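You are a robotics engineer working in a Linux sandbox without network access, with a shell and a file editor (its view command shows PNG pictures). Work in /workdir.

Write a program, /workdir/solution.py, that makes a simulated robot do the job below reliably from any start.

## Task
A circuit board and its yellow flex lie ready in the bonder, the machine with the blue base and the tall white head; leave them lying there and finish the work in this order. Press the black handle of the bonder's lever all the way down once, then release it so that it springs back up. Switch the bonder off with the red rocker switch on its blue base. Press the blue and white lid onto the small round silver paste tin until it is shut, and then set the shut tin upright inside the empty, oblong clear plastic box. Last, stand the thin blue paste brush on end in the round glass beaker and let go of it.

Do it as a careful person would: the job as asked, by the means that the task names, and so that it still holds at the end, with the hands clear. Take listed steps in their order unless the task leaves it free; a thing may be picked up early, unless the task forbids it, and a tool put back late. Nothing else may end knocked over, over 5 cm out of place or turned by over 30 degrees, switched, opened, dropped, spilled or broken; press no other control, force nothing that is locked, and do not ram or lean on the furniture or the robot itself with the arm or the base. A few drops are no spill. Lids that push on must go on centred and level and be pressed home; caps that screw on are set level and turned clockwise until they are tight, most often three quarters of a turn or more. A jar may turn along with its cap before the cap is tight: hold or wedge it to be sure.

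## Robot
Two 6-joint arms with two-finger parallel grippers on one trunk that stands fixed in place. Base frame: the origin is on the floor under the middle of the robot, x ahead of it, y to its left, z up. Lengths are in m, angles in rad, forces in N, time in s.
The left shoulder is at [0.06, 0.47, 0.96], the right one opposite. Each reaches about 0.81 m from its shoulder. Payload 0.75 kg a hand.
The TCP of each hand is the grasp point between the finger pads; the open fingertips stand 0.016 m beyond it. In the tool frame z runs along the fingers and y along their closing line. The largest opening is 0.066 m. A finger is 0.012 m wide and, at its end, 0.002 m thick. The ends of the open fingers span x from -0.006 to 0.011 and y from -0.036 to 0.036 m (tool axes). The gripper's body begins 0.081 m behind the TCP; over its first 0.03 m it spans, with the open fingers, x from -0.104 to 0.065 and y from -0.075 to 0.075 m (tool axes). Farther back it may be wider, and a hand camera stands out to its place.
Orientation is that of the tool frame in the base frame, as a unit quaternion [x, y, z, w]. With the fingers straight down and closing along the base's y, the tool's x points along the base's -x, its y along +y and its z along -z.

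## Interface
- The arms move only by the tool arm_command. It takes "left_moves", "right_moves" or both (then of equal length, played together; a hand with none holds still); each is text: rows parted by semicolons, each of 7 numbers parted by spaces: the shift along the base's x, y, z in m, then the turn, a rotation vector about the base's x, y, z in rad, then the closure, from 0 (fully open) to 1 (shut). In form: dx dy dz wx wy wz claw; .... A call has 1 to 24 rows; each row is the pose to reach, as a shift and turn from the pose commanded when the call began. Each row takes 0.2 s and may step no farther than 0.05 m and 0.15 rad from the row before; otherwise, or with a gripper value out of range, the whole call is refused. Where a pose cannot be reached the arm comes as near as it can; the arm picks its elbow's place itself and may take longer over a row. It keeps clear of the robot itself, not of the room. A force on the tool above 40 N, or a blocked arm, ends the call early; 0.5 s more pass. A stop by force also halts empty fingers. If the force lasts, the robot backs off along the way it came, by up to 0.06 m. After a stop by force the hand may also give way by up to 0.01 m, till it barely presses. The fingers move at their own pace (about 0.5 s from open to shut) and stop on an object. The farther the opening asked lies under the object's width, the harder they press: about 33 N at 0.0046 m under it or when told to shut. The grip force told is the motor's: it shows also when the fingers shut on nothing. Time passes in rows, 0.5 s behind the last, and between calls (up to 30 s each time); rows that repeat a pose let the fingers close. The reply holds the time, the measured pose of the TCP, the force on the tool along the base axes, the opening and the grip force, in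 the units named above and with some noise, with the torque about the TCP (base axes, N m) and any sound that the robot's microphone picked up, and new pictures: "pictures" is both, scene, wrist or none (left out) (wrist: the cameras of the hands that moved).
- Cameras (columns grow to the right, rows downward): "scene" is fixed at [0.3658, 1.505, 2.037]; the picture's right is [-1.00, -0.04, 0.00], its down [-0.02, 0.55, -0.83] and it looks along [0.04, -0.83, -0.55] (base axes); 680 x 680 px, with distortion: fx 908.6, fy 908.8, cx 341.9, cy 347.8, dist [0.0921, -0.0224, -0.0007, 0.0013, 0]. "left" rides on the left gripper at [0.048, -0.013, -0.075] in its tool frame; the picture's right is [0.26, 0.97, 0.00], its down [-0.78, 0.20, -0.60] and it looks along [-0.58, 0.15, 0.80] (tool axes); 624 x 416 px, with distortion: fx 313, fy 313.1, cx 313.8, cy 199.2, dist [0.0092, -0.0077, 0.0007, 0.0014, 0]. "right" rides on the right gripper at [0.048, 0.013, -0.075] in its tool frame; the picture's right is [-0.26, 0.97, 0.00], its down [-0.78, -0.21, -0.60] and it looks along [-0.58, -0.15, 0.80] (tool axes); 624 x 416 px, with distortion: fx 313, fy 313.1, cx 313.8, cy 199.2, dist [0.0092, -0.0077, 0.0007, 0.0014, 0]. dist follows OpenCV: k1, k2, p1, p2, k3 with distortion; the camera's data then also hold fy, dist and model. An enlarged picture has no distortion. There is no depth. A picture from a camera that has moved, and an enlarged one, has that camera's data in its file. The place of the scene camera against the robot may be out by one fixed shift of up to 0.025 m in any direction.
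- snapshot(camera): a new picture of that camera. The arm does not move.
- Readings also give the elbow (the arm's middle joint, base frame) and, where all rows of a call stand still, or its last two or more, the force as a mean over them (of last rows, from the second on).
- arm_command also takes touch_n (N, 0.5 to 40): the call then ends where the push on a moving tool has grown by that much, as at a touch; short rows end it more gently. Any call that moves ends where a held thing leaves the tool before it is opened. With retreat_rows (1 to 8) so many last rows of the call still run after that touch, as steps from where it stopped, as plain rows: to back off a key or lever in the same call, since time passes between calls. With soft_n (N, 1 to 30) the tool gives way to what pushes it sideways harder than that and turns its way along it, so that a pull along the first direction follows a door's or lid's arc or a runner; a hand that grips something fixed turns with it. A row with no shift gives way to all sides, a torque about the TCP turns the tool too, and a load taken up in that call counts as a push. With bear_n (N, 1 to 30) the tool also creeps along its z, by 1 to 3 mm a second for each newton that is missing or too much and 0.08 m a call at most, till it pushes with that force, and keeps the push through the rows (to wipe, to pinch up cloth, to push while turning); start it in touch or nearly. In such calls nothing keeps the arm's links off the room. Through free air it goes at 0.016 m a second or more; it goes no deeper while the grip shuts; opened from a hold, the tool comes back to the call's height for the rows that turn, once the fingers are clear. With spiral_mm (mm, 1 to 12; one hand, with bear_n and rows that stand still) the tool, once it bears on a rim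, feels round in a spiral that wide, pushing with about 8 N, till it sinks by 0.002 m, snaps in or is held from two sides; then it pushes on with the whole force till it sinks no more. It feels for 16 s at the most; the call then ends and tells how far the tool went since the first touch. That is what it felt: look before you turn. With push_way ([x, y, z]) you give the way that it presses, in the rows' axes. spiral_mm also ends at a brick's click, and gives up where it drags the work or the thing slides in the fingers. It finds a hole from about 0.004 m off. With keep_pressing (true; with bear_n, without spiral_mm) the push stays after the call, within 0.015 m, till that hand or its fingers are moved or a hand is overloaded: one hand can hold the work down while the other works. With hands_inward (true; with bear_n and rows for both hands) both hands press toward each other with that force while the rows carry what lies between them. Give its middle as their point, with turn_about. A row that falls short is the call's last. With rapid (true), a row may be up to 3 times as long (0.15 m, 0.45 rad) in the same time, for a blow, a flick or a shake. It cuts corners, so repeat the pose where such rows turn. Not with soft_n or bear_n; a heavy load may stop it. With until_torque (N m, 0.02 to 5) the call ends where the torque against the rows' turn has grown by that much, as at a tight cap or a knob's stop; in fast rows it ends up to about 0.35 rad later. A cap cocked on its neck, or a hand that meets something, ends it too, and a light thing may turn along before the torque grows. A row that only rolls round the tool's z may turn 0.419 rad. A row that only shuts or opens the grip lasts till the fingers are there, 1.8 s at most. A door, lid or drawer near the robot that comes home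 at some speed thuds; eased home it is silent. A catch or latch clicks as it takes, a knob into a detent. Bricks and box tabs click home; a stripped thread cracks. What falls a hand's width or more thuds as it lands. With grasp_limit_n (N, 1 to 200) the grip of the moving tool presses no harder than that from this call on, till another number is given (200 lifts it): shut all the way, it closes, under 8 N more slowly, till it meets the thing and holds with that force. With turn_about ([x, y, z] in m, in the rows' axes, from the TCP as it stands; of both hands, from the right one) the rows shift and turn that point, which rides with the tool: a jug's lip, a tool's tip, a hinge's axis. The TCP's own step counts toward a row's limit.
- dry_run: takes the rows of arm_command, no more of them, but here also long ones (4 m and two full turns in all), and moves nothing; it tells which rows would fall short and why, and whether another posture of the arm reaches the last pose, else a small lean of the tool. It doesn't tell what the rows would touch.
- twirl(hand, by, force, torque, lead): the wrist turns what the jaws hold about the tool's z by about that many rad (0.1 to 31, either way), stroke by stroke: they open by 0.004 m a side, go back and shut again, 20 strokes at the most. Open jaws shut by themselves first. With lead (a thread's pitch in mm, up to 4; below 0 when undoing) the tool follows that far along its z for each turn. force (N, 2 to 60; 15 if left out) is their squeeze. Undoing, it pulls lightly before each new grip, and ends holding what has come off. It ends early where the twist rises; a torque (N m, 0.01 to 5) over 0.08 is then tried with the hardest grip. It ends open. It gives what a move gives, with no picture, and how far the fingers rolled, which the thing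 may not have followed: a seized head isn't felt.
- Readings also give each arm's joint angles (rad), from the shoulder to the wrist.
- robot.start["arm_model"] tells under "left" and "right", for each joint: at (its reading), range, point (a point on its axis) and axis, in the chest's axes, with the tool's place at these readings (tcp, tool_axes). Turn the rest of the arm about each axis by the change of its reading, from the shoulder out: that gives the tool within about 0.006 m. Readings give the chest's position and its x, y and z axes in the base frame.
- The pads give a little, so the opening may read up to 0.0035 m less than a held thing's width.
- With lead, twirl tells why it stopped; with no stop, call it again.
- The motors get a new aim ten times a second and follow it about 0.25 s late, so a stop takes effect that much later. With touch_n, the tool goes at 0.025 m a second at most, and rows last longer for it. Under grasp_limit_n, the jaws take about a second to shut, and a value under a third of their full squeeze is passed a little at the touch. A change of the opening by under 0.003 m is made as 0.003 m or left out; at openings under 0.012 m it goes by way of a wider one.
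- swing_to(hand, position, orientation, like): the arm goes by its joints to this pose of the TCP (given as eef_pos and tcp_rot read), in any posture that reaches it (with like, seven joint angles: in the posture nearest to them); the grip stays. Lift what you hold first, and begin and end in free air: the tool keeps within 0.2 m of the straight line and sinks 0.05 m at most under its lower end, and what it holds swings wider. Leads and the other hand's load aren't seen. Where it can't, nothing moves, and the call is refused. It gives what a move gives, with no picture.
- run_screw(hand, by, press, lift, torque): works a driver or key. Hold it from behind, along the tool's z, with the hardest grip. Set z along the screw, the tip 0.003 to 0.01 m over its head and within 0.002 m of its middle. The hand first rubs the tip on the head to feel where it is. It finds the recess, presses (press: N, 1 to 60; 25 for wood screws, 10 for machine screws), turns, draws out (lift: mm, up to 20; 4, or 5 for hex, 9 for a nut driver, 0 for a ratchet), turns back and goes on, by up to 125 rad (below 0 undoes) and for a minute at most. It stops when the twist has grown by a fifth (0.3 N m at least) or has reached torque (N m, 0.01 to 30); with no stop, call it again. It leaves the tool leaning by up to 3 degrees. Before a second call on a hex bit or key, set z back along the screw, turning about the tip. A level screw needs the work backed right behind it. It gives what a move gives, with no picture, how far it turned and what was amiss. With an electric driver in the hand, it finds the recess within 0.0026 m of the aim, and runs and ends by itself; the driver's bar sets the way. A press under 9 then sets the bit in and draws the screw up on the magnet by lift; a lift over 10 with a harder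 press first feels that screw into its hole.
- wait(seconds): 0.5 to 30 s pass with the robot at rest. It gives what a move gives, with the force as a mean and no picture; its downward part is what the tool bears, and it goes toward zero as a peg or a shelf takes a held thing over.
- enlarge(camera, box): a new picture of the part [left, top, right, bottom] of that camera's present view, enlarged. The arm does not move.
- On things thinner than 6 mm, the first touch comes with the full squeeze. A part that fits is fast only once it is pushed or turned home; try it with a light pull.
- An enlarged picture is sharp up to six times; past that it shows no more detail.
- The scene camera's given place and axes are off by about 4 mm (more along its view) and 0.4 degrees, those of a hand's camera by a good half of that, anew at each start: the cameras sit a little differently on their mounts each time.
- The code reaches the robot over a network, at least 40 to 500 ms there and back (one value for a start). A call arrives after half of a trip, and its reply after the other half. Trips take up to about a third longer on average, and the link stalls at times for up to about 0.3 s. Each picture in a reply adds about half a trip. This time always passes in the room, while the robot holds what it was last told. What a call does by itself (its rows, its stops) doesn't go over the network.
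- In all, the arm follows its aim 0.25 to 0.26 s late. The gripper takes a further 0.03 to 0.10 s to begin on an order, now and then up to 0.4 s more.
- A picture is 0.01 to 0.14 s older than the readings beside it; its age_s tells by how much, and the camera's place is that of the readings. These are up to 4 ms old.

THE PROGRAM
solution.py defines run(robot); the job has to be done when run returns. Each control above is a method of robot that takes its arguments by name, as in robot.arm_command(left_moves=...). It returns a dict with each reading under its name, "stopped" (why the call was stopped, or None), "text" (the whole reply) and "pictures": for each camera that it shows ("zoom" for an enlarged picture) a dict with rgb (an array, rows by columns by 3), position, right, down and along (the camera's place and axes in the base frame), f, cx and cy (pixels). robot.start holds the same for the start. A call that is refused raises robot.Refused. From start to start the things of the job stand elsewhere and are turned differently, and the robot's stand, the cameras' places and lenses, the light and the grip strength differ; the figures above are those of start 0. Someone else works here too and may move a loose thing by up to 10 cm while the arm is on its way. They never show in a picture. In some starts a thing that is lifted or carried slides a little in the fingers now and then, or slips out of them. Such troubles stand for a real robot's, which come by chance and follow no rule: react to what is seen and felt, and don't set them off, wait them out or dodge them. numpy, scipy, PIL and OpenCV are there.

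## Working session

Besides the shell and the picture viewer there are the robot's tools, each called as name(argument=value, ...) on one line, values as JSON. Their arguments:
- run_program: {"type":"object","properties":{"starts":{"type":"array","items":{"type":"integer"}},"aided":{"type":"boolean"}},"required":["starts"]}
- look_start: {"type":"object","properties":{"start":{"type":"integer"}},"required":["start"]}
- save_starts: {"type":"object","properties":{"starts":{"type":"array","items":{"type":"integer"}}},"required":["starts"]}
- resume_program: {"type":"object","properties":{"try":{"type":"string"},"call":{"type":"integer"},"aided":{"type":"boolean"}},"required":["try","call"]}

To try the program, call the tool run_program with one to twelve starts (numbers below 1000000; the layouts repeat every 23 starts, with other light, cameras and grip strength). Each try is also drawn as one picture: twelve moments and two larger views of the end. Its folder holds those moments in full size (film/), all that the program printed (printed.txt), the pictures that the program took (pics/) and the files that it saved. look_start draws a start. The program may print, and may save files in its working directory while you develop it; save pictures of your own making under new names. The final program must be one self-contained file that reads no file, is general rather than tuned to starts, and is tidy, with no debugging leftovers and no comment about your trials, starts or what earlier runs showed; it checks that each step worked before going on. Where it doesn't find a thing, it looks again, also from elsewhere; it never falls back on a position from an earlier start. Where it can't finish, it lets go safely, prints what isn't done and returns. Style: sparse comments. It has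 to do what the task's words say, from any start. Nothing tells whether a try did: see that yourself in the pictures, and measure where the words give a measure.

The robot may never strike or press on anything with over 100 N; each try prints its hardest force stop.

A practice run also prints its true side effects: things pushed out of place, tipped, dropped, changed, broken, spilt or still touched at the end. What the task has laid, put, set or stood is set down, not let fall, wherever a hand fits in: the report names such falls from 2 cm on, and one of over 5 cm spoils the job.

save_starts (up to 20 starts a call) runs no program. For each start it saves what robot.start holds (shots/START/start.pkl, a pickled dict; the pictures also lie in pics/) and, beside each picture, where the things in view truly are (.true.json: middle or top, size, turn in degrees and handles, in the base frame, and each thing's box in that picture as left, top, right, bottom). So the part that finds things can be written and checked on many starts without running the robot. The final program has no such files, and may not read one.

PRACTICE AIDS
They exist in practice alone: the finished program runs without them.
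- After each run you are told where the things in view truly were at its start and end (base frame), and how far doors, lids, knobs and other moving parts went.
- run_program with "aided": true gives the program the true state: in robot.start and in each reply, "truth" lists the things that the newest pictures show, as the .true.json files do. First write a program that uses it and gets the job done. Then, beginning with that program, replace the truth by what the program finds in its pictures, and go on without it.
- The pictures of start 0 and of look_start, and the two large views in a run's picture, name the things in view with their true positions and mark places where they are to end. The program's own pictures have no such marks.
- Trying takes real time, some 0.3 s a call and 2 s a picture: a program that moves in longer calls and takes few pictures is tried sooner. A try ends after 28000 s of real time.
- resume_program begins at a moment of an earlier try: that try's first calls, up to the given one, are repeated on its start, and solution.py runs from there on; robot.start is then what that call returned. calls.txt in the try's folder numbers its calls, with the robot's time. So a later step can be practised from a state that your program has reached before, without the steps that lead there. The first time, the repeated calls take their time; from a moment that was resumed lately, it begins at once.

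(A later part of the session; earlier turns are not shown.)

```bash
cd /workdir; ls -R runs/003_start5 | head -60; cat runs/003_start5/calls.txt | cut -c1-200; cut -c1-700 runs/003_start5/printed.txt | grep -v '^right\|^chest' | head -30; python3 -c "
import cv2,numpy as np,glob
fs=sorted(glob.glob('runs/003_start5/pics/*zoom*.png'));print(fs)
ims=[cv2.resize(cv2.imread(f),(680,680)) for f in fs]
cv2.imwrite('view/a.png',np.vstack([np.hstack(ims[:3]),np.hstack(ims[3:]+[ims[0]*0])]))"
```

```text
runs/003_start5:
calls.txt
film
film.png
pics
printed.txt
solution.py

runs/003_start5/film:
00_0s.png
01_0s.png
02_0s.png
03_4s.png
04_4s.png
05_4s.png
06_4s.png
07_4s.png
08_4s.png
09_8s.png
10_8s.png
11_8s.png

runs/003_start5/pics:
000_left.json
000_left.png
000_right.json
000_right.png
000_scene.json
000_scene.png
001_zoom.json
001_zoom.png
002_zoom.json
002_zoom.png
003_zoom.json
003_zoom.png
004_zoom.json
004_zoom.png
005_left.json
005_left.png
005_scene.json
005_scene.png
006_zoom.json
006_zoom.png
008_left.json
008_left.png
009_left.json
009_left.png
1 0.1 s enlarge
2 0.2 s enlarge
3 0.4 s enlarge
4 0.5 s enlarge
5 3.6 s arm_command
6 3.8 s enlarge
7 3.9 s dry_run
8 5.1 s arm_command
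9 6.4 s arm_command
10 8.0 s wait
/workdir/runs/003_start5 ['Refused', '__class__', '__delattr__', '__dict__', '__dir__', '__doc__', '__eq__', '__firstlineno__', '__format__', '__ge__', '__getattr__', '__getattribute__', '__getstate__', '__gt__', '__hash__', '__init__', '__init_subclass__', '__le__', '__lt__', '__module__', '__ne__', '__new__', '__reduce__', '__reduce_ex__', '__repr__', '__setattr__', '__sizeof__', '__static_attributes__', '__str__', '__subclasshook__', '__weakref__', '_answer', '_n', 'start']
dict_keys(['bonder lever', 'bonder heater switch', 'bonding paste tin', 'chip box', 'paste brush', 'lab beaker', 'heat tape roll', 'lidded parts box', 'test button', 'clear tape roll', 'curled end of the flex', 'middle of the flex', 'driver flex', 'bonder head'])
6.20 times; it has an f, cx and cy of its own
{'position': array([ 0.5684, -0.8012,  1.7352]), 'right': array([0.9584, 0.2856, 0.    ]), 'down': array([ 0.1609, -0.5398, -0.8263]), 'along': array([-0.236 ,  0.7919, -0.5633]), 'f': 4103.1, 'cx': -669.4, 'cy': 295.3, 'age_s': 0.09, 'rgb': (680, 680, 3)}
6.22 times; it has an f, cx and cy of its own
{'position': array([ 0.5684, -0.8012,  1.7352]), 'right': array([0.9584, 0.2856, 0.    ]), 'down': array([ 0.1609, -0.5398, -0.8263]), 'along': array([-0.236 ,  0.7919, -0.5633]), 'f': 4115.1, 'cx': -284.4, 'cy': -464.2, 'age_s': 0.106, 'rgb': (680, 680, 3)}
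2.85 times; it has an f, cx and cy of its own
{'position': array([ 0.5684, -0.8012,  1.7352]), 'right': array([0.9584, 0.2856, 0.    ]), 'down': array([ 0.1609, -0.5398, -0.8263]), 'along': array([-0.236 ,  0.7919, -0.5633]), 'f': 1885.8, 'cx': -172.8, 'cy': 483.0, 'age_s': 0.112, 'rgb': (680, 680, 3)}
3.41 times; it has an f, cx and cy of its own
{'position': array([ 0.5684, -0.8012,  1.7352]), 'right': array([0.9584, 0.2856, 0.    ]), 'down': array([ 0.1609, -0.5398, -0.8263]), 'along': array([-0.236 ,  0.7919, -0.5633]), 'f': 2256.5, 'cx': 258.5, 'cy': -247.2, 'age_s': 0.061, 'rgb': (680, 680, 3)}
t: 3.6
left_eef_pos: [0.3777, 0.123, 1.0551]
left_tcp_rot: [0.001, 1.0, 0.004, -0.002]
left_contact_force: [-14.5, 16.3, -10.6]
left_moment: [-0.36, -0.17, -0.08]
left_opening: 0.066
left_finger_force: 0.1
left_joint angles: [0.831, 0.417, 0.0, 1.004, -0.002, 1.731, 0.827]
left_elbow: [0.1789, 0.3399, 1.2098]
left joints allow a turn about the tool's z of: [3.84, -2.094]
dict_keys(['stopped', 'text', 't', 'left_eef_pos', 'left_tcp_rot', 'left_contact_force', 'left_moment', 'left_opening', 'left_finger_force', 'left_joint angles', 'left_elbow', 'right_eef_pos', 'right_tcp_rot', 'right_contact_force', 'right_moment', 'right_opening', 'right_finger_force', 'right_joint angles', 'right_elbow', "left joints allow a turn about the tool's z of", 'chest position', 'chest axes', 'truth', 'pictures'])
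{'stopped': None, 'text': 'left hand would fall short: row 1 (row 1: the arm is stretched; short by 0.424 m and 0.0 rad; no clear posture reaches the last pose from here)', 'left hand would fall short': 'row 1 (row 1: the arm is stretched; short by 0.424 m and 0.0 rad; no clear posture reaches the last pose from here)', 'truth': [{'name': 'bonder lever', 'centre': [0.588, 0.165, 1.205], 'handles': [[0.53, 0.147, 1.245]], 'moves': 'turns', 'axis': [0.0, -1.0, 0.0], 'pivot': [0.68, 0.182, 1.14], 'now': -0.0, 'shut_open': [0.0, 62.0]}, {'name': 'bonder heater switch', 'centre': [0.575, 0.44, 0.906], 'handles': [[0.576, 0.44, 0.908]], 'moves': 'turns', 'axis': [0.0, 1.0, 0.0], 'pivot': [0.575, 0
t: 6.4
left_eef_pos: [0.3783, 0.1211, 1.0532]
left_tcp_rot: [0.001, 1.0, 0.007, -0.003]
left_contact_force: [-13.7, 14.4, -10.9]
left_moment: [-0.36, -0.29, -0.01]
left_opening: 0.0
left_finger_force: 25.7
left_joint angles: [0.834, 0.428, 0.0, 0.995, -0.005, 1.735, 0.831]
['runs/003_start5/pics/001_zoom.png', 'runs/003_start5/pics/002_zoom.png', 'runs/003_start5/pics/003_zoom.png', 'runs/003_start5/pics/004_zoom.png', 'runs/003_start5/pics/006_zoom.png']
```

View /workdir/view/a.png

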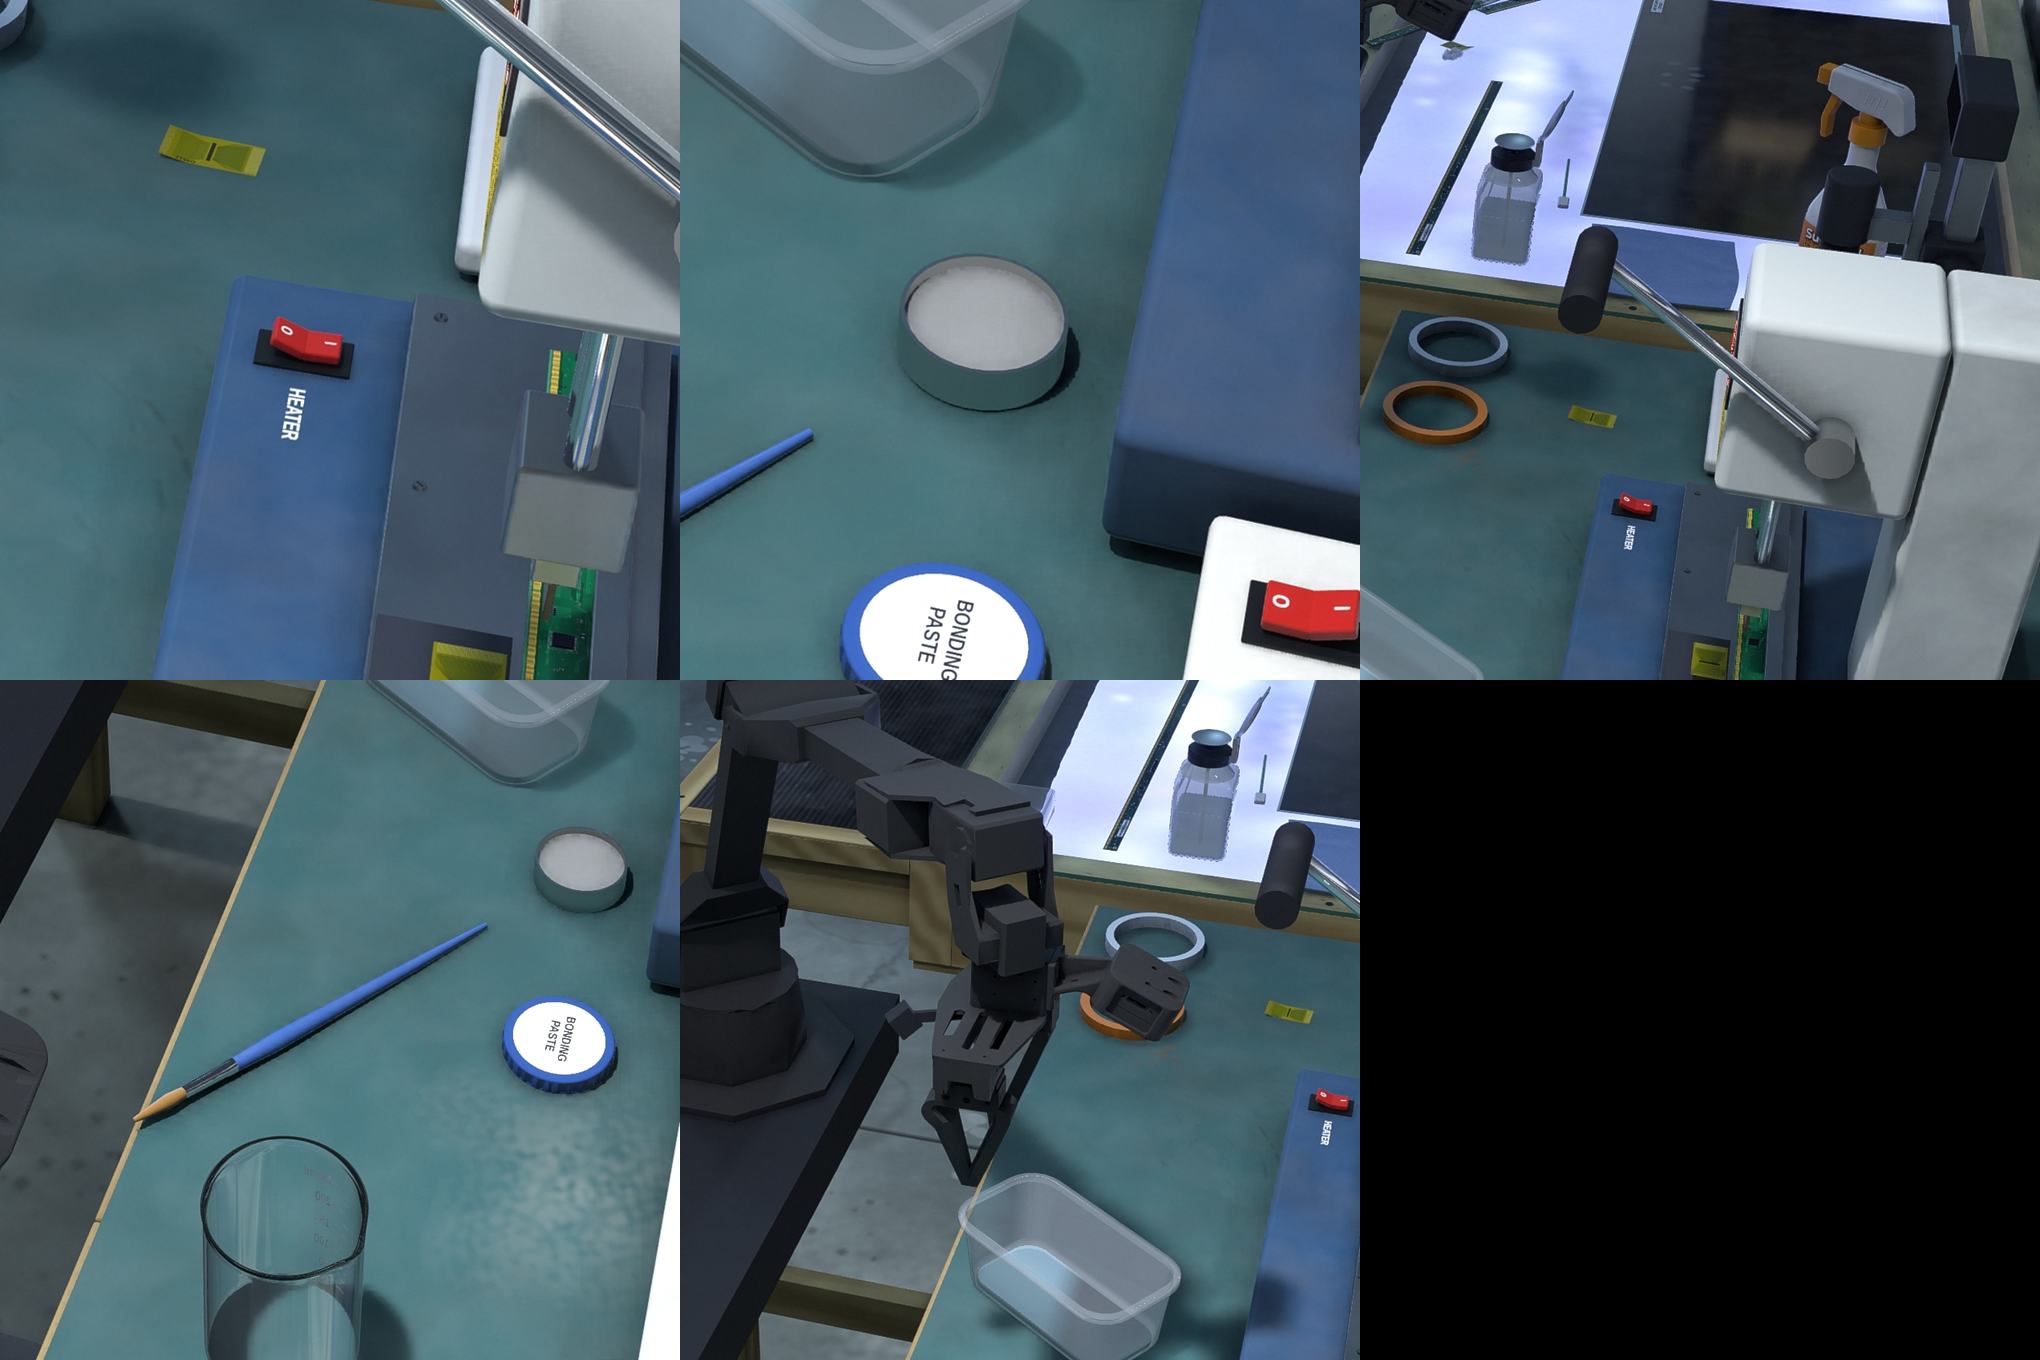

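```bash
cd /workdir; cat > dev/mont.py <<'E'
import cv2,numpy as np,sys
def mont(ims,cols,out='view/a.png',w=None):
    ims=[cv2.imread(i) if isinstance(i,str) else i for i in ims]
    ims=[cv2.cvtColor(i,cv2.COLOR_GRAY2BGR) if i.ndim==2 else i for i in ims]
    if w: ims=[cv2.resize(i,(w,int(i.shape[0]*w/i.shape[1])),interpolation=cv2.INTER_AREA) for i in ims]
    H=max(i.shape[0] for i in ims);W=max(i.shape[1] for i in ims)
    rows=(len(ims)+cols-1)//cols
    o=np.zeros((rows*H,cols*W,3),np.uint8)
    for k,i in enumerate(ims): o[k//cols*H:k//cols*H+i.shape[0],k%cols*W:k%cols*W+i.shape[1]]=i
    cv2.imwrite(out,o)
if __name__=='__main__':
    mont(sys.argv[3:],int(sys.argv[1]),w=int(sys.argv[2]) or None)
E
python3 dev/mont.py 2 0 runs/003_start5/pics/005_left.png runs/003_start5/pics/008_left.png shots/5/pics/000_left.png shots/5/pics/000_right.png
```

```text
(no output)
```

View /workdir/view/a.png

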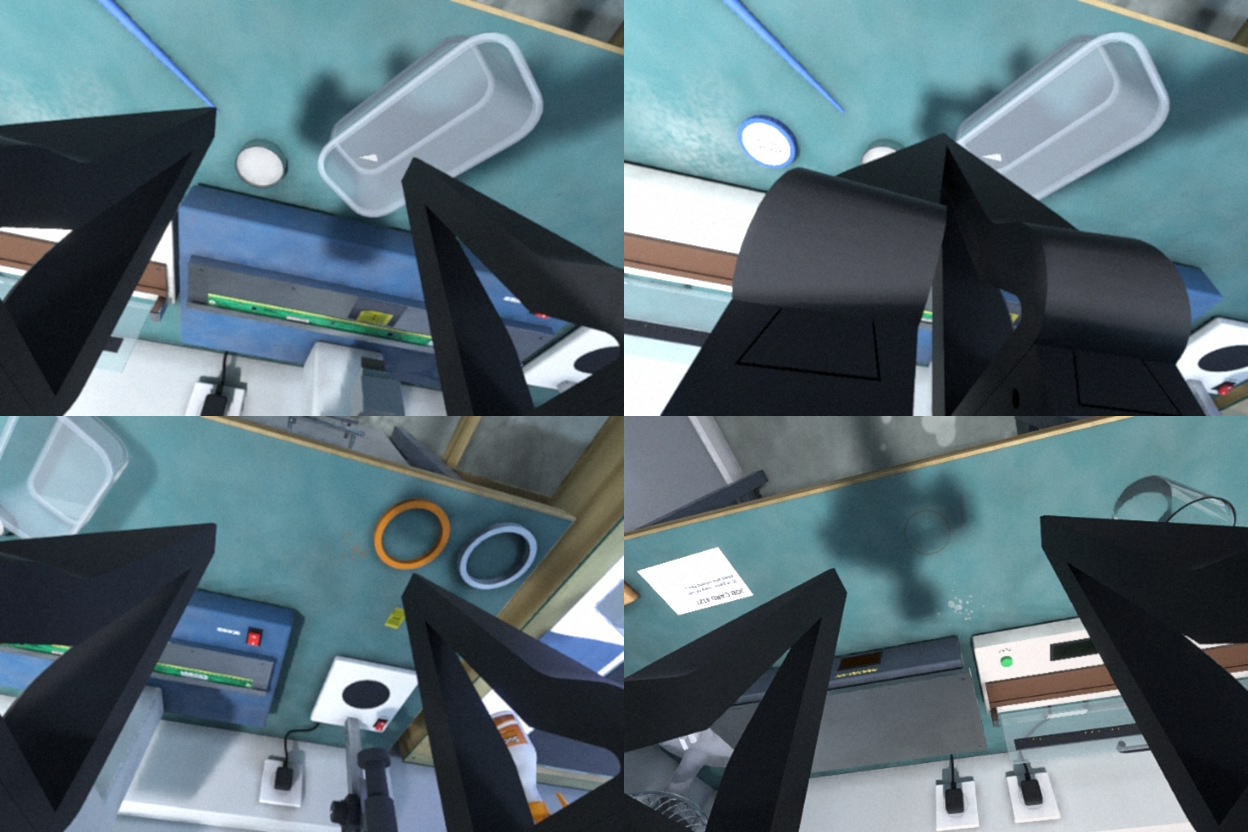

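```bash
cd /workdir; cat > dev/lids.py <<'E'
import json,pickle,sys,cv2,numpy as np
def ray(p,u):
    K=np.array([[p['f'],0,p['cx']],[0,p.get('fy',p['f']),p['cy']],[0,0,1]])
    n=cv2.undistortPoints(np.array([[u]],float),K,p['dist'])[0,0]
    return p['right']*n[0]+p['down']*n[1]+p['along']
for s in range(0,23):
    T={}
    for ss in [s,s+23]:
      if ss<40:
        for c in ['scene','left','right']:
            for t in json.load(open(f'shots/{ss}/pics/000_{c}.true.json'))['things']: T[t['name']]=t
    d=pickle.load(open(f'shots/{s}/start.pkl','rb'));p=d['pictures']['scene']
    im=p['rgb'].astype(float)
    m=((im[...,2]>1.35*im[...,1])&(im[...,2]>1.7*im[...,0])&(im[...,2]>90)).astype(np.uint8)
    n,l,st,c=cv2.connectedComponentsWithStats(cv2.dilate(m,np.ones((3,3))))
    out=[]
    for i in range(1,n):
        if 15<st[i,2]<50 and 12<st[i,3]<50:
            u=(st[i,0]+st[i,2]/2,st[i,1]+st[i,3]/2)
            if im[int(u[1])-4:int(u[1])+4,int(u[0])-4:int(u[0])+4,0].mean()<130: continue
            r=ray(p,u);X=p['position']+r*(0.856-p['position'][2])/r[2];out.append(X.round(3)[:2])
    D=lambda X:'L%.2f R%.2f'%(np.hypot(X[0]-.06,X[1]-.47),np.hypot(X[0]-.06,X[1]+.47))
    print(s,'f%d'%p['f'],'lid',T.get('paste tin lid',{}).get('centre'),T.get('paste tin lid',{}).get('size'),[(o.tolist(),D(o)) for o in out],'tin',D(T['bonding paste tin']['centre']),'box',D(T['lidded parts box']['centre']),'brush',D(T['paste brush']['centre']),'bk',D(T['lab beaker']['centre']))
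E
python3 dev/lids.py
```

```text
0 f908 lid None None [([0.518, -0.009], 'L0.66 R0.65')] tin L0.57 R0.70 box L0.44 R0.89 brush L0.67 R0.52 bk L0.90 R0.48
1 f650 lid None None [([0.57, -0.025], 'L0.71 R0.68')] tin L0.52 R0.73 box L0.45 R0.86 brush L0.66 R0.53 bk L0.85 R0.43
2 f645 lid None None [([0.498, -0.051], 'L0.68 R0.61')] tin L0.61 R0.59 box L0.45 R0.72 brush L0.70 R0.44 bk L0.81 R0.49
3 f596 lid None None [([0.452, 0.012], 'L0.60 R0.62')] tin L0.46 R0.75 box L0.32 R0.79 brush L0.47 R0.59 bk L0.79 R0.43
4 f745 lid None None [([0.5, -0.032], 'L0.67 R0.62')] tin L0.52 R0.73 box L0.40 R0.84 brush L0.61 R0.57 bk L0.82 R0.42
5 f661 lid None None [([0.497, -0.039], 'L0.67 R0.61')] tin L0.59 R0.70 box L0.44 R0.76 brush L0.62 R0.53 bk L0.80 R0.43
6 f817 lid None None [([0.468, 0.034], 'L0.60 R0.65')] tin L0.47 R0.67 box L0.35 R0.80 brush L0.63 R0.51 bk L0.71 R0.42
7 f709 lid None None [([0.514, 0.017], 'L0.64 R0.67')] tin L0.58 R0.70 box L0.36 R0.93 brush L0.47 R0.67 bk L0.75 R0.46
8 f599 lid None None [([0.479, -0.036], 'L0.66 R0.60')] tin L0.51 R0.80 box L0.39 R0.92 brush L0.62 R0.49 bk L0.82 R0.42
9 f624 lid None None [([0.501, -0.018], 'L0.66 R0.63')] tin L0.57 R0.71 box L0.38 R0.89 brush L0.61 R0.56 bk L0.77 R0.52
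10 f653 lid None None [([0.411, 0.065], 'L0.54 R0.64')] tin L0.43 R0.71 box L0.24 R0.91 brush L0.47 R0.54 bk L0.61 R0.51
11 f639 lid None None [([0.515, -0.053], 'L0.69 R0.62')] tin L0.56 R0.71 box L0.43 R0.93 brush L0.58 R0.58 bk L0.84 R0.46
12 f597 lid None None [([0.509, -0.043], 'L0.68 R0.62')] tin L0.50 R0.74 box L0.41 R0.90 brush L0.67 R0.52 bk L0.74 R0.45
13 f687 lid None None [([0.492, -0.04], 'L0.67 R0.61')] tin L0.48 R0.71 box L0.42 R0.87 brush L0.61 R0.55 bk L0.84 R0.43
14 f568 lid None None [] tin L0.54 R0.76 box L0.44 R0.87 brush L0.60 R0.63 bk L0.89 R0.47
15 f638 lid None None [([0.531, -0.044], 'L0.70 R0.64')] tin L0.56 R0.73 box L0.39 R0.87 brush L0.55 R0.65 bk L0.84 R0.43
16 f594 lid None None [([0.507, -0.036], 'L0.68 R0.62')] tin L0.57 R0.66 box L0.44 R0.81 brush L0.66 R0.46 bk L0.86 R0.43
17 f664 lid None None [([0.534, -0.062], 'L0.71 R0.63')] tin L0.57 R0.68 box L0.46 R0.81 brush L0.71 R0.55 bk L0.94 R0.52
18 f606 lid None None [([0.404, -1.038], 'L1.55 R0.66'), ([0.529, 0.024], 'L0.65 R0.68')] tin L0.52 R0.64 box L0.37 R0.85 brush L0.65 R0.57 bk L0.75 R0.43
19 f553 lid None None [] tin L0.50 R0.78 box L0.36 R0.88 brush L0.50 R0.67 bk L0.74 R0.47
20 f571 lid None None [([1.813, -1.033], 'L2.31 R1.84'), ([0.477, -0.021], 'L0.64 R0.61')] tin L0.49 R0.77 box L0.35 R0.88 brush L0.54 R0.61 bk L0.78 R0.39
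21 f646 lid None None [([0.494, -0.034], 'L0.67 R0.62')] tin L0.59 R0.69 box L0.38 R0.83 brush L0.59 R0.59 bk L0.80 R0.40
22 f709 lid None None [([0.476, 0.015], 'L0.62 R0.64')] tin L0.45 R0.77 box L0.36 R0.89 brush L0.45 R0.62 bk L0.74 R0.38
```

```bash
cd /workdir; cat > dev/pnp0.py <<'E'
import json,pickle,sys,cv2,numpy as np
from scipy.optimize import least_squares
from scipy.spatial.transform import Rotation as Rot
np.set_printoptions(precision=2,suppress=True,linewidth=200)
def proj(p,X,d):
    R=Rot.from_rotvec(d[:3]).as_matrix()@np.array([p['right'],p['down'],p['along']]).T
    v=(X-p['position']-d[3:])@R
    K=np.array([[p['f'],0,p['cx']],[0,p.get('fy',p['f']),p['cy']],[0,0,1]])
    return cv2.projectPoints(v,np.zeros(3),np.zeros(3),K,p['dist'])[0][:,0]
a=np.linspace(0,6.283,100)
for s in range(0,20):
    T={t['name']:t for t in json.load(open(f'shots/{s}/pics/000_left.true.json'))['things']}
    p=pickle.load(open(f'shots/{s}/start.pkl','rb'))['pictures']['left']
    def res(d):
        r=[]
        for n in ['heat tape roll','clear tape roll']:
            if n in T and 'box' in T[n]:
                t=T[n];X=np.vstack([np.c_[t['centre'][0]+.046*np.cos(a),t['centre'][1]+.046*np.sin(a),0*a+z] for z in t['foot_top_z']])
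                u=proj(p,X,d);r+=list(np.r_[u.min(0),u.max(0)]-t['box'])
        for n in ['bonder heater switch','middle of the flex']:
            if n in T and 'box' in T[n]:
                t=T[n];u=proj(p,np.array([t['centre']]),d)[0];b=np.array(t['box']);r+=list(u-(b[:2]+b[2:])/2)
        return np.r_[r,d[3:]/0.03]
    o=least_squares(res,np.zeros(6),loss='soft_l1')
    R=Rot.from_rotvec(o.x[:3])
    tcp=np.array([.3,.47,1.158])
    print(s,np.degrees(o.x[:3]),o.x[3:]*1000,'tcp',1000*(R.apply(tcp-p['position'])+p['position']+o.x[3:]-tcp),len(o.fun),np.abs(o.fun).max().round(1))
E
python3 dev/pnp0.py
```

```text
0 [-1.44 -1.34  1.1 ] [ 0.82 -1.54 -0.12] tcp [ 2.34 -2.49  0.71] 15 0.9
1 [ 2.2  -0.49  2.16] [-0.81 -2.47 -1.64] tcp [-0.75  2.22 -0.62] 15 18.1
2 [2.03 0.75 2.08] [ 0.65 -6.6  -0.38] tcp [-0.89 -2.3  -0.44] 15 0.9
3 [-3.54  3.14  0.47] [3.76 4.18 9.01] tcp [-0.56 -0.24  5.95] 13 0.5
4 [ 0.26 -0.42  0.86] [-2.76 -2.47 -2.07] tcp [-2.42 -1.43 -1.66] 15 0.7
5 [-1.04 -3.12 -0.7 ] [-4.    1.23  0.6 ] tcp [ 0.19 -0.72  3.06] 15 0.5
6 [ 1.81 -3.23  2.52] [ 0.5  -2.55 -4.39] tcp [ 3.97  1.96 -1.1 ] 13 0.3
7 [ 0.73 -0.46  4.01] [-2.85 -6.22 -2.55] tcp [-3.25 -1.94 -1.99] 15 3.0
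8 [-3.35  1.14  2.29] [-0.3  -0.72  4.21] tcp [-2.26 -3.38  2.67] 15 1.4
9 [-2.57 -0.89  2.08] [-0.27 -0.73  1.85] tcp [ 0.46 -2.38  2.04] 15 0.5
10 [-2.37  0.16 -0.8 ] [ 1.16 -0.36 -1.31] tcp [ 1.1  -4.16 -1.91] 7 0.0
11 [-0.5   0.83 -1.82] [-1.66  0.66 -1.94] tcp [-2.42 -1.47 -2.7 ] 15 0.4
12 [-1.78 -2.34  0.92] [-1.13  4.64  0.95] tcp [1.77 3.07 2.58] 15 0.6
13 [-3.61 -3.03  3.11] [-2.37 -3.54  3.25] tcp [ 0.93 -5.62  5.05] 15 0.5
14 [ 3.18 -3.52  2.1 ] [-14.01  -8.93 -14.26] tcp [-10.13  -3.08 -10.35] 13 13.4
15 [ 4.1  -1.29  0.62] [ 0.62 -4.95 -0.6 ] tcp [2.12 0.89 1.6 ] 15 0.2
16 [4.67 0.09 3.65] [ 0.66 -5.7  -5.44] tcp [-0.55  3.27 -4.1 ] 15 9.4
17 [ 3.5  -1.97 -1.1 ] [-13.06 -13.19 -16.08] tcp [-10.24  -9.58 -13.58] 13 16.4
18 [-1.34  0.92  1.32] [1.09 0.78 0.92] tcp [-0.38  0.08 -0.08] 13 7.7
19 [ 1.24 -3.57  0.87] [-7.55 -5.78 -7.24] tcp [-3.18 -3.42 -3.78] 11 0.5
```

```bash
cd /workdir; mkdir -p parts; cat > parts/00_head.py <<'E'
"""Work the bonder, shut and box the paste tin, and stand the brush in the beaker."""
import itertools

import cv2
import numpy as np
from scipy import ndimage
from scipy.optimize import least_squares
from scipy.spatial.transform import Rotation

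X, Y, Z = np.eye(3)
FINGERS_DOWN = np.diag([-1.0, 1.0, -1.0])


def unit(v):
    v = np.asarray(v, float)
    return v / np.linalg.norm(v, axis=-1, keepdims=True)


def norm(v):
    return np.linalg.norm(v, axis=-1)


def rot(vector):
    return cv2.Rodrigues(np.asarray(vector, float))[0]


def rotvec(matrix):
    return Rotation.from_matrix(matrix).as_rotvec()


def heading(angle):
    return np.array([np.cos(angle), np.sin(angle), 0.0])


def bearing(v):
    return np.arctan2(v[1], v[0])


def wrap(angle, period=2 * np.pi):
    return (angle + period / 2) % period - period / 2


def attitude(yaw, lean, roll=0.0):
    """Tool axes with the fingers leaning from straight down toward the heading yaw."""
    return rot(Z * yaw) @ rot(-Y * lean) @ FINGERS_DOWN @ rot(Z * roll)
E
cat > parts/20_kin.py <<'E'


# ---------------------------------------------------------------- arm geometry

UPPER_ARM, FOREARM, HAND_LENGTH, ELBOW_OFFSET, FINGERTIP = 0.3059, 0.3, 0.1997, 0.196, 0.016


def hand_balls(opening, camera_y):
    """Balls (x, y, z, radius) in the tool frame that cover the hand but for its fingertips."""
    balls = [(0.054, camera_y * 1.1, -0.083, 0.015), (0, 0, -0.125, 0.036), (0, 0, -0.16, 0.036)]
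    balls += [(x, y, z, 0.022) for x, z in ((-0.05, -0.12), (-0.075, -0.12), (-0.1, -0.112))
              for y in (-0.014, 0.014)]
    balls += [(x, y, -0.088, 0.017) for x in (-0.02, 0.0, 0.02) for y in (-0.025, 0, 0.025)]
    for side in (-1, 1):
        balls += [(x, side * 0.05, -0.085, 0.015) for x in (-0.01, 0.01)]
        for z, spread, radius in ((-0.008, 0.008, 0.006), (-0.022, 0.01, 0.009),
                                  (-0.038, 0.012, 0.013), (-0.058, 0.012, 0.02)):
            balls += [(0.003 + x, side * (opening / 2 + radius), z, radius) for x in (-spread, spread)]
    return np.array(balls)


class Linkage:
    """Kinematics of one arm: base yaw, shoulder, elbow, forearm roll, wrist pitch, wrist roll."""

    def __init__(self, model, chest):
        self.shoulder = np.array(chest) + model["point"][1]
        self.low, self.high = np.delete(np.array(model["range"]), 2, axis=0).T
        mirror = np.sign(model["axis"][0][2])
        self.signs = np.array([mirror, 1, 1, mirror, 1, mirror])

    def solve(self, p, axes, near=None):
        """Joint angles, elbow and wrist for a tool pose, or None where it is out of reach."""
        wrist = p - HAND_LENGTH * axes[:, 2]
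        d = wrist - self.shoulder
        span = norm(d)
        if not 0.12 < span < UPPER_ARM + FOREARM - 0.003:
            return None
        yaw = bearing(d)
        upper = np.arccos(d[2] / span) - np.arccos(
            (UPPER_ARM ** 2 + span ** 2 - FOREARM ** 2) / (2 * UPPER_ARM * span))
        bend = np.arccos((span ** 2 - UPPER_ARM ** 2 - FOREARM ** 2) / (2 * UPPER_ARM * FOREARM))
        m = (rot(Z * yaw) @ rot(Y * (upper + bend))).T @ axes
        q = np.array([yaw, upper - ELBOW_OFFSET, bend + ELBOW_OFFSET, np.arctan2(m[1, 2], m[0, 2]),
                      np.arccos(np.clip(m[2, 2], -1, 1)), np.arctan2(m[2, 1], -m[2, 0])])
        if near is not None:
            flipped = q * [1, 1, 1, 1, -1, 1] + [0, 0, 0, np.pi, 0, np.pi]
            q = near + min(wrap(q - near), wrap(flipped - near), key=norm)
        if np.any(q < self.low + 0.03) or np.any(q > self.high - 0.03):
            return None
        elbow = self.shoulder + UPPER_ARM * (np.sin(upper) * heading(yaw) + np.cos(upper) * Z)
        return q, elbow, wrist
E
cat > dev/ov0.py <<'E'
exec(open('parts/00_head.py').read()+open('parts/20_kin.py').read())
import json,pickle,sys
sys.path.insert(0,'dev');from mont import mont
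def load(f):
    p={k:np.array(v) for k,v in json.load(open(f+'.json')).items()};p['im']=cv2.imread(f+'.png');return p
def proj(p,Xs,sh=0):
    v=(np.atleast_2d(Xs)-p['position']-sh)@np.array([p['right'],p['down'],p['along']]).T
    K=np.array([[p['f'],0,p['cx']],[0,p.get('fy',p['f']),p['cy']],[0,0,1]])
    return cv2.projectPoints(v,np.zeros(3),np.zeros(3),K,p.get('dist',np.zeros(5)))[0][:,0],v[:,2]
def shift(s):
    T={t['name']:t for t in json.load(open(f'shots/{s}/pics/000_scene.true.json'))['things']};p=load(f'shots/{s}/pics/000_scene')
    def res(d):
        r=[]
        for n in ['bonder heater switch','bonding paste tin','heat tape roll','test button','paste brush']:
            if n in T and 'box' in T[n]:
                b=np.array(T[n]['box']);r+=list(proj(p,T[n]['centre'],d)[0][0]-(b[:2]+b[2:])/2)
        return r
    o=least_squares(res,np.zeros(3),loss='soft_l1');print(o.x,o.fun.round(1));return o.x,T
def box(p,sh,lo,hi):
    c=np.array(list(itertools.product(*zip(lo,hi))));u=proj(p,c,sh)[0]
    for i in range(8):
        for k in (1,2,4):
            if i&k==0: cv2.line(p['im'],tuple(u[i].round().astype(int)),tuple(u[i|k].round().astype(int)),(0,255,255),1,cv2.LINE_AA)
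B=[((.545,.01,.85),(.82,.49,.9)),((.61,.02,.9),(.69,.48,.912)),((.615,.195,1.09),(.72,.305,1.21)),((.72,.205,.9),(.79,.295,1.21)),((.58,-.46,.85),(.72,0,.89)),((.515,.102,1.23),(.545,.192,1.26)),((.33,-.95,.85),(.88,.8,.85)),((.58,-.86,.85),(.78,-.48,.93))]
if __name__=='__main__':
    sh,T=shift(5)
    p=load('runs/003_start5/pics/006_zoom');p['im']=(255*(p['im']/255)**.6).astype(np.uint8)
    R=Rotation.from_quat([0.001,1,.004,-.002]).as_matrix();R=rot(np.radians([-1,-3.1,-.7]))@R
    for b in hand_balls(.066,-.013):
        u,z=proj(p,np.array([0.3777,0.123,1.0551])+R@b[:3],sh);cv2.circle(p['im'],tuple(u[0].astype(int)),int(b[3]*p['f']/z[0]),(0,255,0),1)
    q=load('runs/003_start5/pics/003_zoom')
    for b in B: box(q,sh,*b)
    sh,T=shift(4);r=load('shots/4/pics/000_scene')
    for b in B: box(r,sh,*b)
    mont([p['im'],q['im'],r['im']],3)
    d=pickle.load(open('shots/5/start.pkl','rb'));L=Linkage(d['arm_model']['left'],d['chest position'])
    print(L.solve(np.array([0.3777,0.123,1.0551]),Rotation.from_quat([0.001,1,.004,-.002]).as_matrix())[0]*L.signs)
E
python3 dev/ov0.py
```

```text
[ 0.01542864 -0.00373137  0.00473992] [-0.2 -0.1 -0.9  1.1  0.3 -0.6  0.6 -0.3]
[ 0.01109162 -0.01060102 -0.00061476] [-0.5 -0.1 -0.2  0.5  0.8  1.   0.3 -2.2]
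[ 0.83049032  0.41489488  1.00796712 -0.00248196  1.72733185  0.82811393]
```

View /workdir/view/a.png

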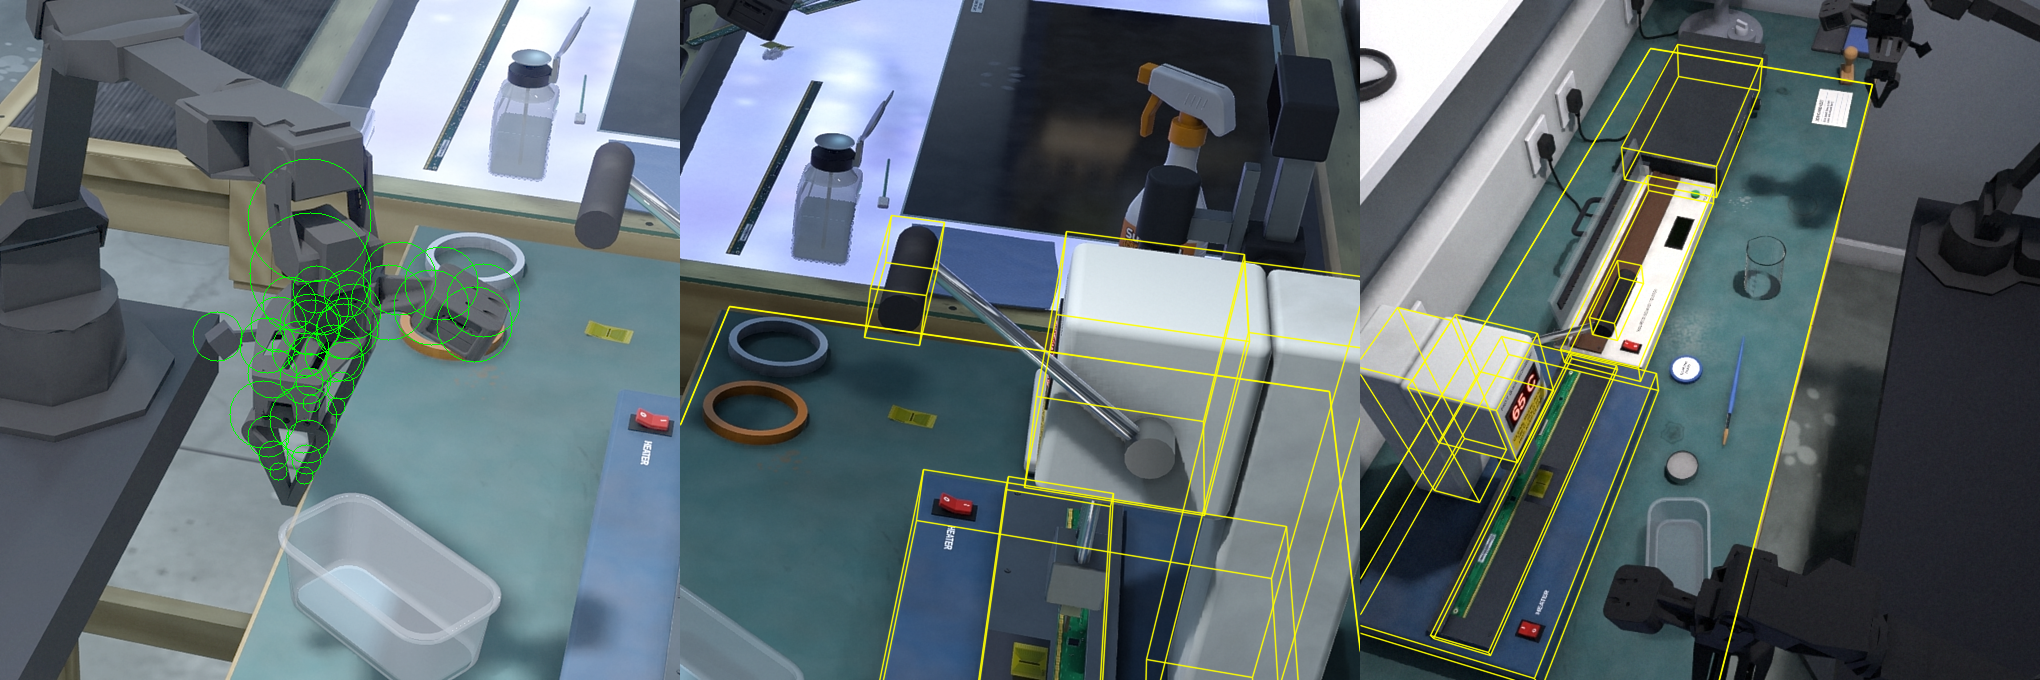

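```bash
cd /workdir; cat >> parts/20_kin.py <<'E'

    def pose(self, q):
        """Tool position and axes, elbow and wrist at the joint angles q."""
        upper = q[1] + ELBOW_OFFSET
        elbow = self.shoulder + UPPER_ARM * (np.sin(upper) * heading(q[0]) + np.cos(upper) * Z)
        forearm = rot(Z * q[0]) @ rot(Y * (q[1] + q[2]))
        wrist = elbow + FOREARM * forearm[:, 2]
        axes = forearm @ rot(Z * q[3]) @ rot(Y * q[4]) @ rot(Z * q[5])
        return wrist + HAND_LENGTH * axes[:, 2], axes, elbow, wrist


def block(centre, yaw, half):
    axes = rot(Z * yaw)

    def distance(points):
        d = np.abs((points - centre) @ axes) - half
        return norm(np.maximum(d, 0)) + np.minimum(d.max(axis=1), 0)
    return distance


def rod(a, b, radius):
    def distance(points):
        t = np.clip((points - a) @ (b - a) / ((b - a) @ (b - a)), 0, 1)
        return norm(points - a - t[:, None] * (b - a)) - radius
    return distance


def post(foot, radius, height):
    def distance(points):
        d = np.c_[norm((points - foot)[:, :2]) - radius, points[:, 2] - foot[2] - height]
        return norm(np.maximum(d, 0)) + np.minimum(d.max(axis=1), 0)
    return distance
E
cat > dev/rec.py <<'E'


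class Recorder:
    def __init__(self, robot):
        import pickle
        self.robot, self.start, self.Refused, self.n = robot, robot.start, robot.Refused, 0
        self.f = open('log.pkl', 'wb')
        self.dump('start', {}, robot.start)

    def dump(self, name, kw, r):
        import pickle
        r = {k: v for k, v in r.items() if k != 'pictures'} | {'pictures': {c: {k: v for k, v in p.items() if k != 'rgb'} for c, p in r['pictures'].items()}}
        pickle.dump((self.n, name, kw, r), self.f); self.f.flush()

    def note(self, **kw):
        self.dump('note', kw, {'pictures': {}})

    def __getattr__(self, name):
        def call(**kw):
            self.n += 1
            r = getattr(self.robot, name)(**kw)
            self.dump(name, kw, r)
            return r
        return call
E
cat > dev/exp1.py <<'E'

class H:
    def __init__(s, robot, side, obs):
        s.robot, s.side, s.obs = robot, side, obs
        s.r = robot.start
        s.L = Linkage(s.r['arm_model'][side], s.r['chest position'])
        s.p, s.R = s.read(); s.claw = 0
    def read(s):
        return np.array(s.r[s.side+'_eef_pos']), Rotation.from_quat(s.r[s.side+'_tcp_rot']).as_matrix()
    def clear(s, q):
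        p,R,e,w = s.L.pose(q); b = hand_balls(.066, -.013 if s.side=='left' else .013)
        P = np.vstack([p+b[:,:3]@R.T, np.linspace(e,w,8)]); r = np.r_[b[:,3],[.045]*8]
        return min((o(P)-r).min() for o in s.obs)
    def send(s, poses, **kw):
        for i in range(0,len(poses),24):
            ch = poses[i:i+24]
            rows=';'.join(' '.join('%.5f'%v for v in np.r_[p-s.p, rotvec(R@s.R.T), s.claw]) for p,R in ch)
            s.r = s.robot.arm_command(**{s.side+'_moves':rows}, **kw)
            s.p, s.R = ch[-1]
            s.robot.note(side=s.side,p=s.p,R=s.R)
            if s.r['stopped']: print(s.r['stopped'])
    def path(s, q1):
        q0 = s.L.solve(s.p,s.R)[0]
        for n in range(1,80):
            P=[s.L.pose(q)[:2] for q in np.linspace(q0,q1,n+1)]
            if all(norm(a[0]-b[0])<.04 and norm(rotvec(a[1]@b[1].T))<.14 for a,b in zip(P,P[1:])): break
        if min(s.clear(q) for q in np.linspace(q0,q1,2*n+1))<0.02: return None
        return P[1:]
def look(h, pts):
    r=h.robot.snapshot(camera=h.side); c=r['pictures'][h.side]
    for P in pts:
        v=np.array([c['right'],c['down'],c['along']])@(P-c['position']); u=c['f']*v[:2]/v[2]+[c['cx'],c['cy']]; w=c['f']*.03/v[2]+35
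        h.robot.enlarge(camera=h.side,box=[int(max(0,u[0]-1.5*w)),int(max(0,u[1]-w)),int(min(624,u[0]+1.5*w)),int(min(416,u[1]+w))])
def run(robot):
    robot=Recorder(robot)
    T={t['name']:t for t in robot.start['truth']}
    o=np.array(T['bonder heater switch']['centre'])-[.575,.44,.906]
    B=[((.545,.01,.85),(.82,.49,.915)),((.615,.195,1.07),(.72,.305,1.21)),((.64,.205,.9),(.79,.295,1.21)),((.58,-.46,.85),(.72,0,.9)),((.7,-.46,.85),(.8,0,1.05)),((-.33,-.95,.5),(.88,.8,.85)),((.58,-.86,.85),(.78,-.48,.93))]
    obs=[block((np.array(a)+b)/2+o,0,(np.array(b)-a)/2) for a,b in B]
    obs+=[rod(o+[.53,.11,1.245],o+[.53,.18,1.245],.018),rod(o+[.53,.182,1.245],o+[.68,.182,1.14],.01)]
    t=T['lidded parts box'];obs.append(block(np.array(t['centre']),np.radians(t['yaw']),np.array(t['size'])/2))
    obs.append(post(np.array(T['lab beaker']['centre']),.04,.05))
    tin=np.array(T['bonding paste tin']['centre']);lid=o+[.51,-.04,.856]
    rng=np.random.default_rng(0)
    for side,N in (('left',16),('right',10)):
        h=H(robot,side,obs);c=robot.start['pictures'][side];p0,R0=h.read();home=h.L.solve(p0,R0)[0]
        cp=R0.T@(c['position']-p0);cR=R0.T@np.array([c['right'],c['down'],c['along']]).T
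        poly=np.array([(0,0),(624,0),(624,268),(413,157),(403,185),(467,416),(65,416),(215,135),(215,107),(0,127)],np.float32)
        if side=='right': poly[:,0]=628-poly[:,0]
        n=0
        for it in range(200000):
            p=rng.uniform([.25,-.2,.89],[.5,.35,1.1]);R=attitude(rng.uniform(-2,2),rng.uniform(0,.9),rng.normal()*.6)
            ok=True
            for P in (tin,lid):
                v=(R@cR).T@(P-p-R@cp)
                if v[2]<.05 or v[2]>.27 or cv2.pointPolygonTest(poly,tuple(313*v[:2]/v[2]+[314,200]),True)<313*.027/v[2]+18: ok=False
            if not ok: continue
            q=h.L.solve(p,R)
            if q is None or q[0][4]<.3: continue
            P=h.path(q[0])
            if P is None: continue
            h.send(P+[P[-1]]*3);look(h,[lid,tin]);n+=1
            if n in (3,):
                for d in (X*.004,-X*.004,Y*.004,-Y*.004,Z*.004,-Z*.004):
                    h.send([(h.p+d,h.R)]*2)
                    robot.wait(seconds=1);robot.wait(seconds=3)
                    look(h,[lid,tin])
            if n>=N: break
        print(side,n,it)
        P=h.path(home)
        if P is None: h.send([(h.p+(Z-X*.5)*.02*k,h.R) for k in range(1,5)]);P=h.path(home)
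        h.send(P)
E
cat parts/00_head.py parts/20_kin.py dev/rec.py dev/exp1.py > solution.py
```

```text
(no output)
```

run_program(starts=[6], aided=true)

```text
start 6: the program ran to its end; ended at 204 s after 179 calls; force stops 0; side effects: bonder lever was not taken as far as it goes; picture: runs/004_start6/film.png
truly, at the start (base frame, m): bonder lever middle [0.538, 0.215, 1.205], turned to -0.0 degrees (shut 0.0, open 62.0); bonder heater switch middle [0.525, 0.49, 0.906], turned to 9.0 degrees (shut -9.0, open 9.0); bonding paste tin middle [0.38, 0.121, 0.858], turned 169.0 degrees; chip box top [0.352, 0.273, 0.854], turned -128.0 degrees; paste brush middle [0.375, -0.072, 0.855], turned 2.0 degrees; lab beaker middle [0.364, -0.177, 0.897], turned -167.0 degrees; lidded parts box middle [0.352, 0.273, 0.88], turned -128.0 degrees; heat tape roll middle [0.34, 0.66, 0.855], turned -90.0 degrees; bonder head middle [0.61, 0.3, 1.021], slid to 0.0 (shut 0.0, open 0.043); test button middle [0.556, -0.375, 0.894], slid to -0.0 (shut 0.0, open 0.003); hot bar middle [0.61, 0.3, 0.976], slid to -0.0 (shut 0.0, open 0.003); driver flex middle [0.592, 0.313, 0.913], turned -90.0 degrees; preheater dial middle [0.511, -0.7, 0.884], turned to 0.0 degrees (shut 0.0, open 270.0); middle of the flex middle [0.592, 0.3, 0.913], turned to 0.0 degrees (shut 0.0, open 80.0); curled end of the flex middle [0.592, 0.287, 0.915], turned to 1.3 degrees (shut 0.0, open 80.0); clear tape roll middle [0.34, 0.78, 0.856], turned -90.0 degrees
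truly, at the end (base frame, m): bonder lever middle [0.538, 0.215, 1.205], turned to -0.0 degrees (shut 0.0, open 62.0); bonder heater switch middle [0.525, 0.49, 0.906], turned to 9.0 degrees (shut -9.0, open 9.0); bonding paste tin middle [0.38, 0.121, 0.858], turned 169.0 degrees; chip box top [0.352, 0.273, 0.854], turned -128.0 degrees; paste brush middle [0.375, -0.072, 0.855], turned 2.0 degrees; lab beaker middle [0.364, -0.177, 0.897], turned -167.0 degrees; lidded parts box middle [0.352, 0.273, 0.88], turned -128.0 degrees; heat tape roll middle [0.34, 0.66, 0.855], turned -90.0 degrees; test button middle [0.556, -0.375, 0.894], slid to -0.0 (shut 0.0, open 0.003); bonder head middle [0.61, 0.3, 1.021], slid to 0.0 (shut 0.0, open 0.043); hot bar middle [0.61, 0.3, 0.976], slid to -0.0 (shut 0.0, open 0.003); driver flex middle [0.592, 0.313, 0.913], turned -90.0 degrees; preheater dial middle [0.511, -0.7, 0.884], turned to 0.0 degrees (shut 0.0, open 270.0); middle of the flex middle [0.592, 0.3, 0.913], turned to 0.0 degrees (shut 0.0, open 80.0); curled end of the flex middle [0.592, 0.287, 0.915], turned to 1.3 degrees (shut 0.0, open 80.0); bonder middle [0.633, 0.3, 1.03], turned -90.0 degrees
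truly, parts that move: bonder lever turns from 0 (shut) to 62 (open) degrees: -0 at the start, -0 to -0 on the way, -0 at the end; bonder heater switch turns from -9 (shut) to 9 (open) degrees: 9 at the start, 9 to 9 on the way, 9 at the end; bonder head slides from 0 (shut) to 43 (open) mm: 0 at the start, 0 to 0 on the way, 0 at the end; test button slides from 0 (shut) to 3 (open) mm: -0 at the start, -0 to -0 on the way, -0 at the end; hot bar slides from 0 (shut) to 3 (open) mm: -0 at the start, -0 to -0 on the way, -0 at the end; preheater dial turns from 0 (shut) to 270 (open) degrees: 0 at the start, 0 to 0 on the way, 0 at the end; middle of the flex turns from 0 (shut) to 80 (open) degrees: 0 at the start, 0 to 0 on the way, 0 at the end; curled end of the flex turns from 0 (shut) to 80 (open) degrees: 1.3 at the start, 1.3 to 1.3 on the way, 1.3 at the end
left 16 9094
right 10 6069
```

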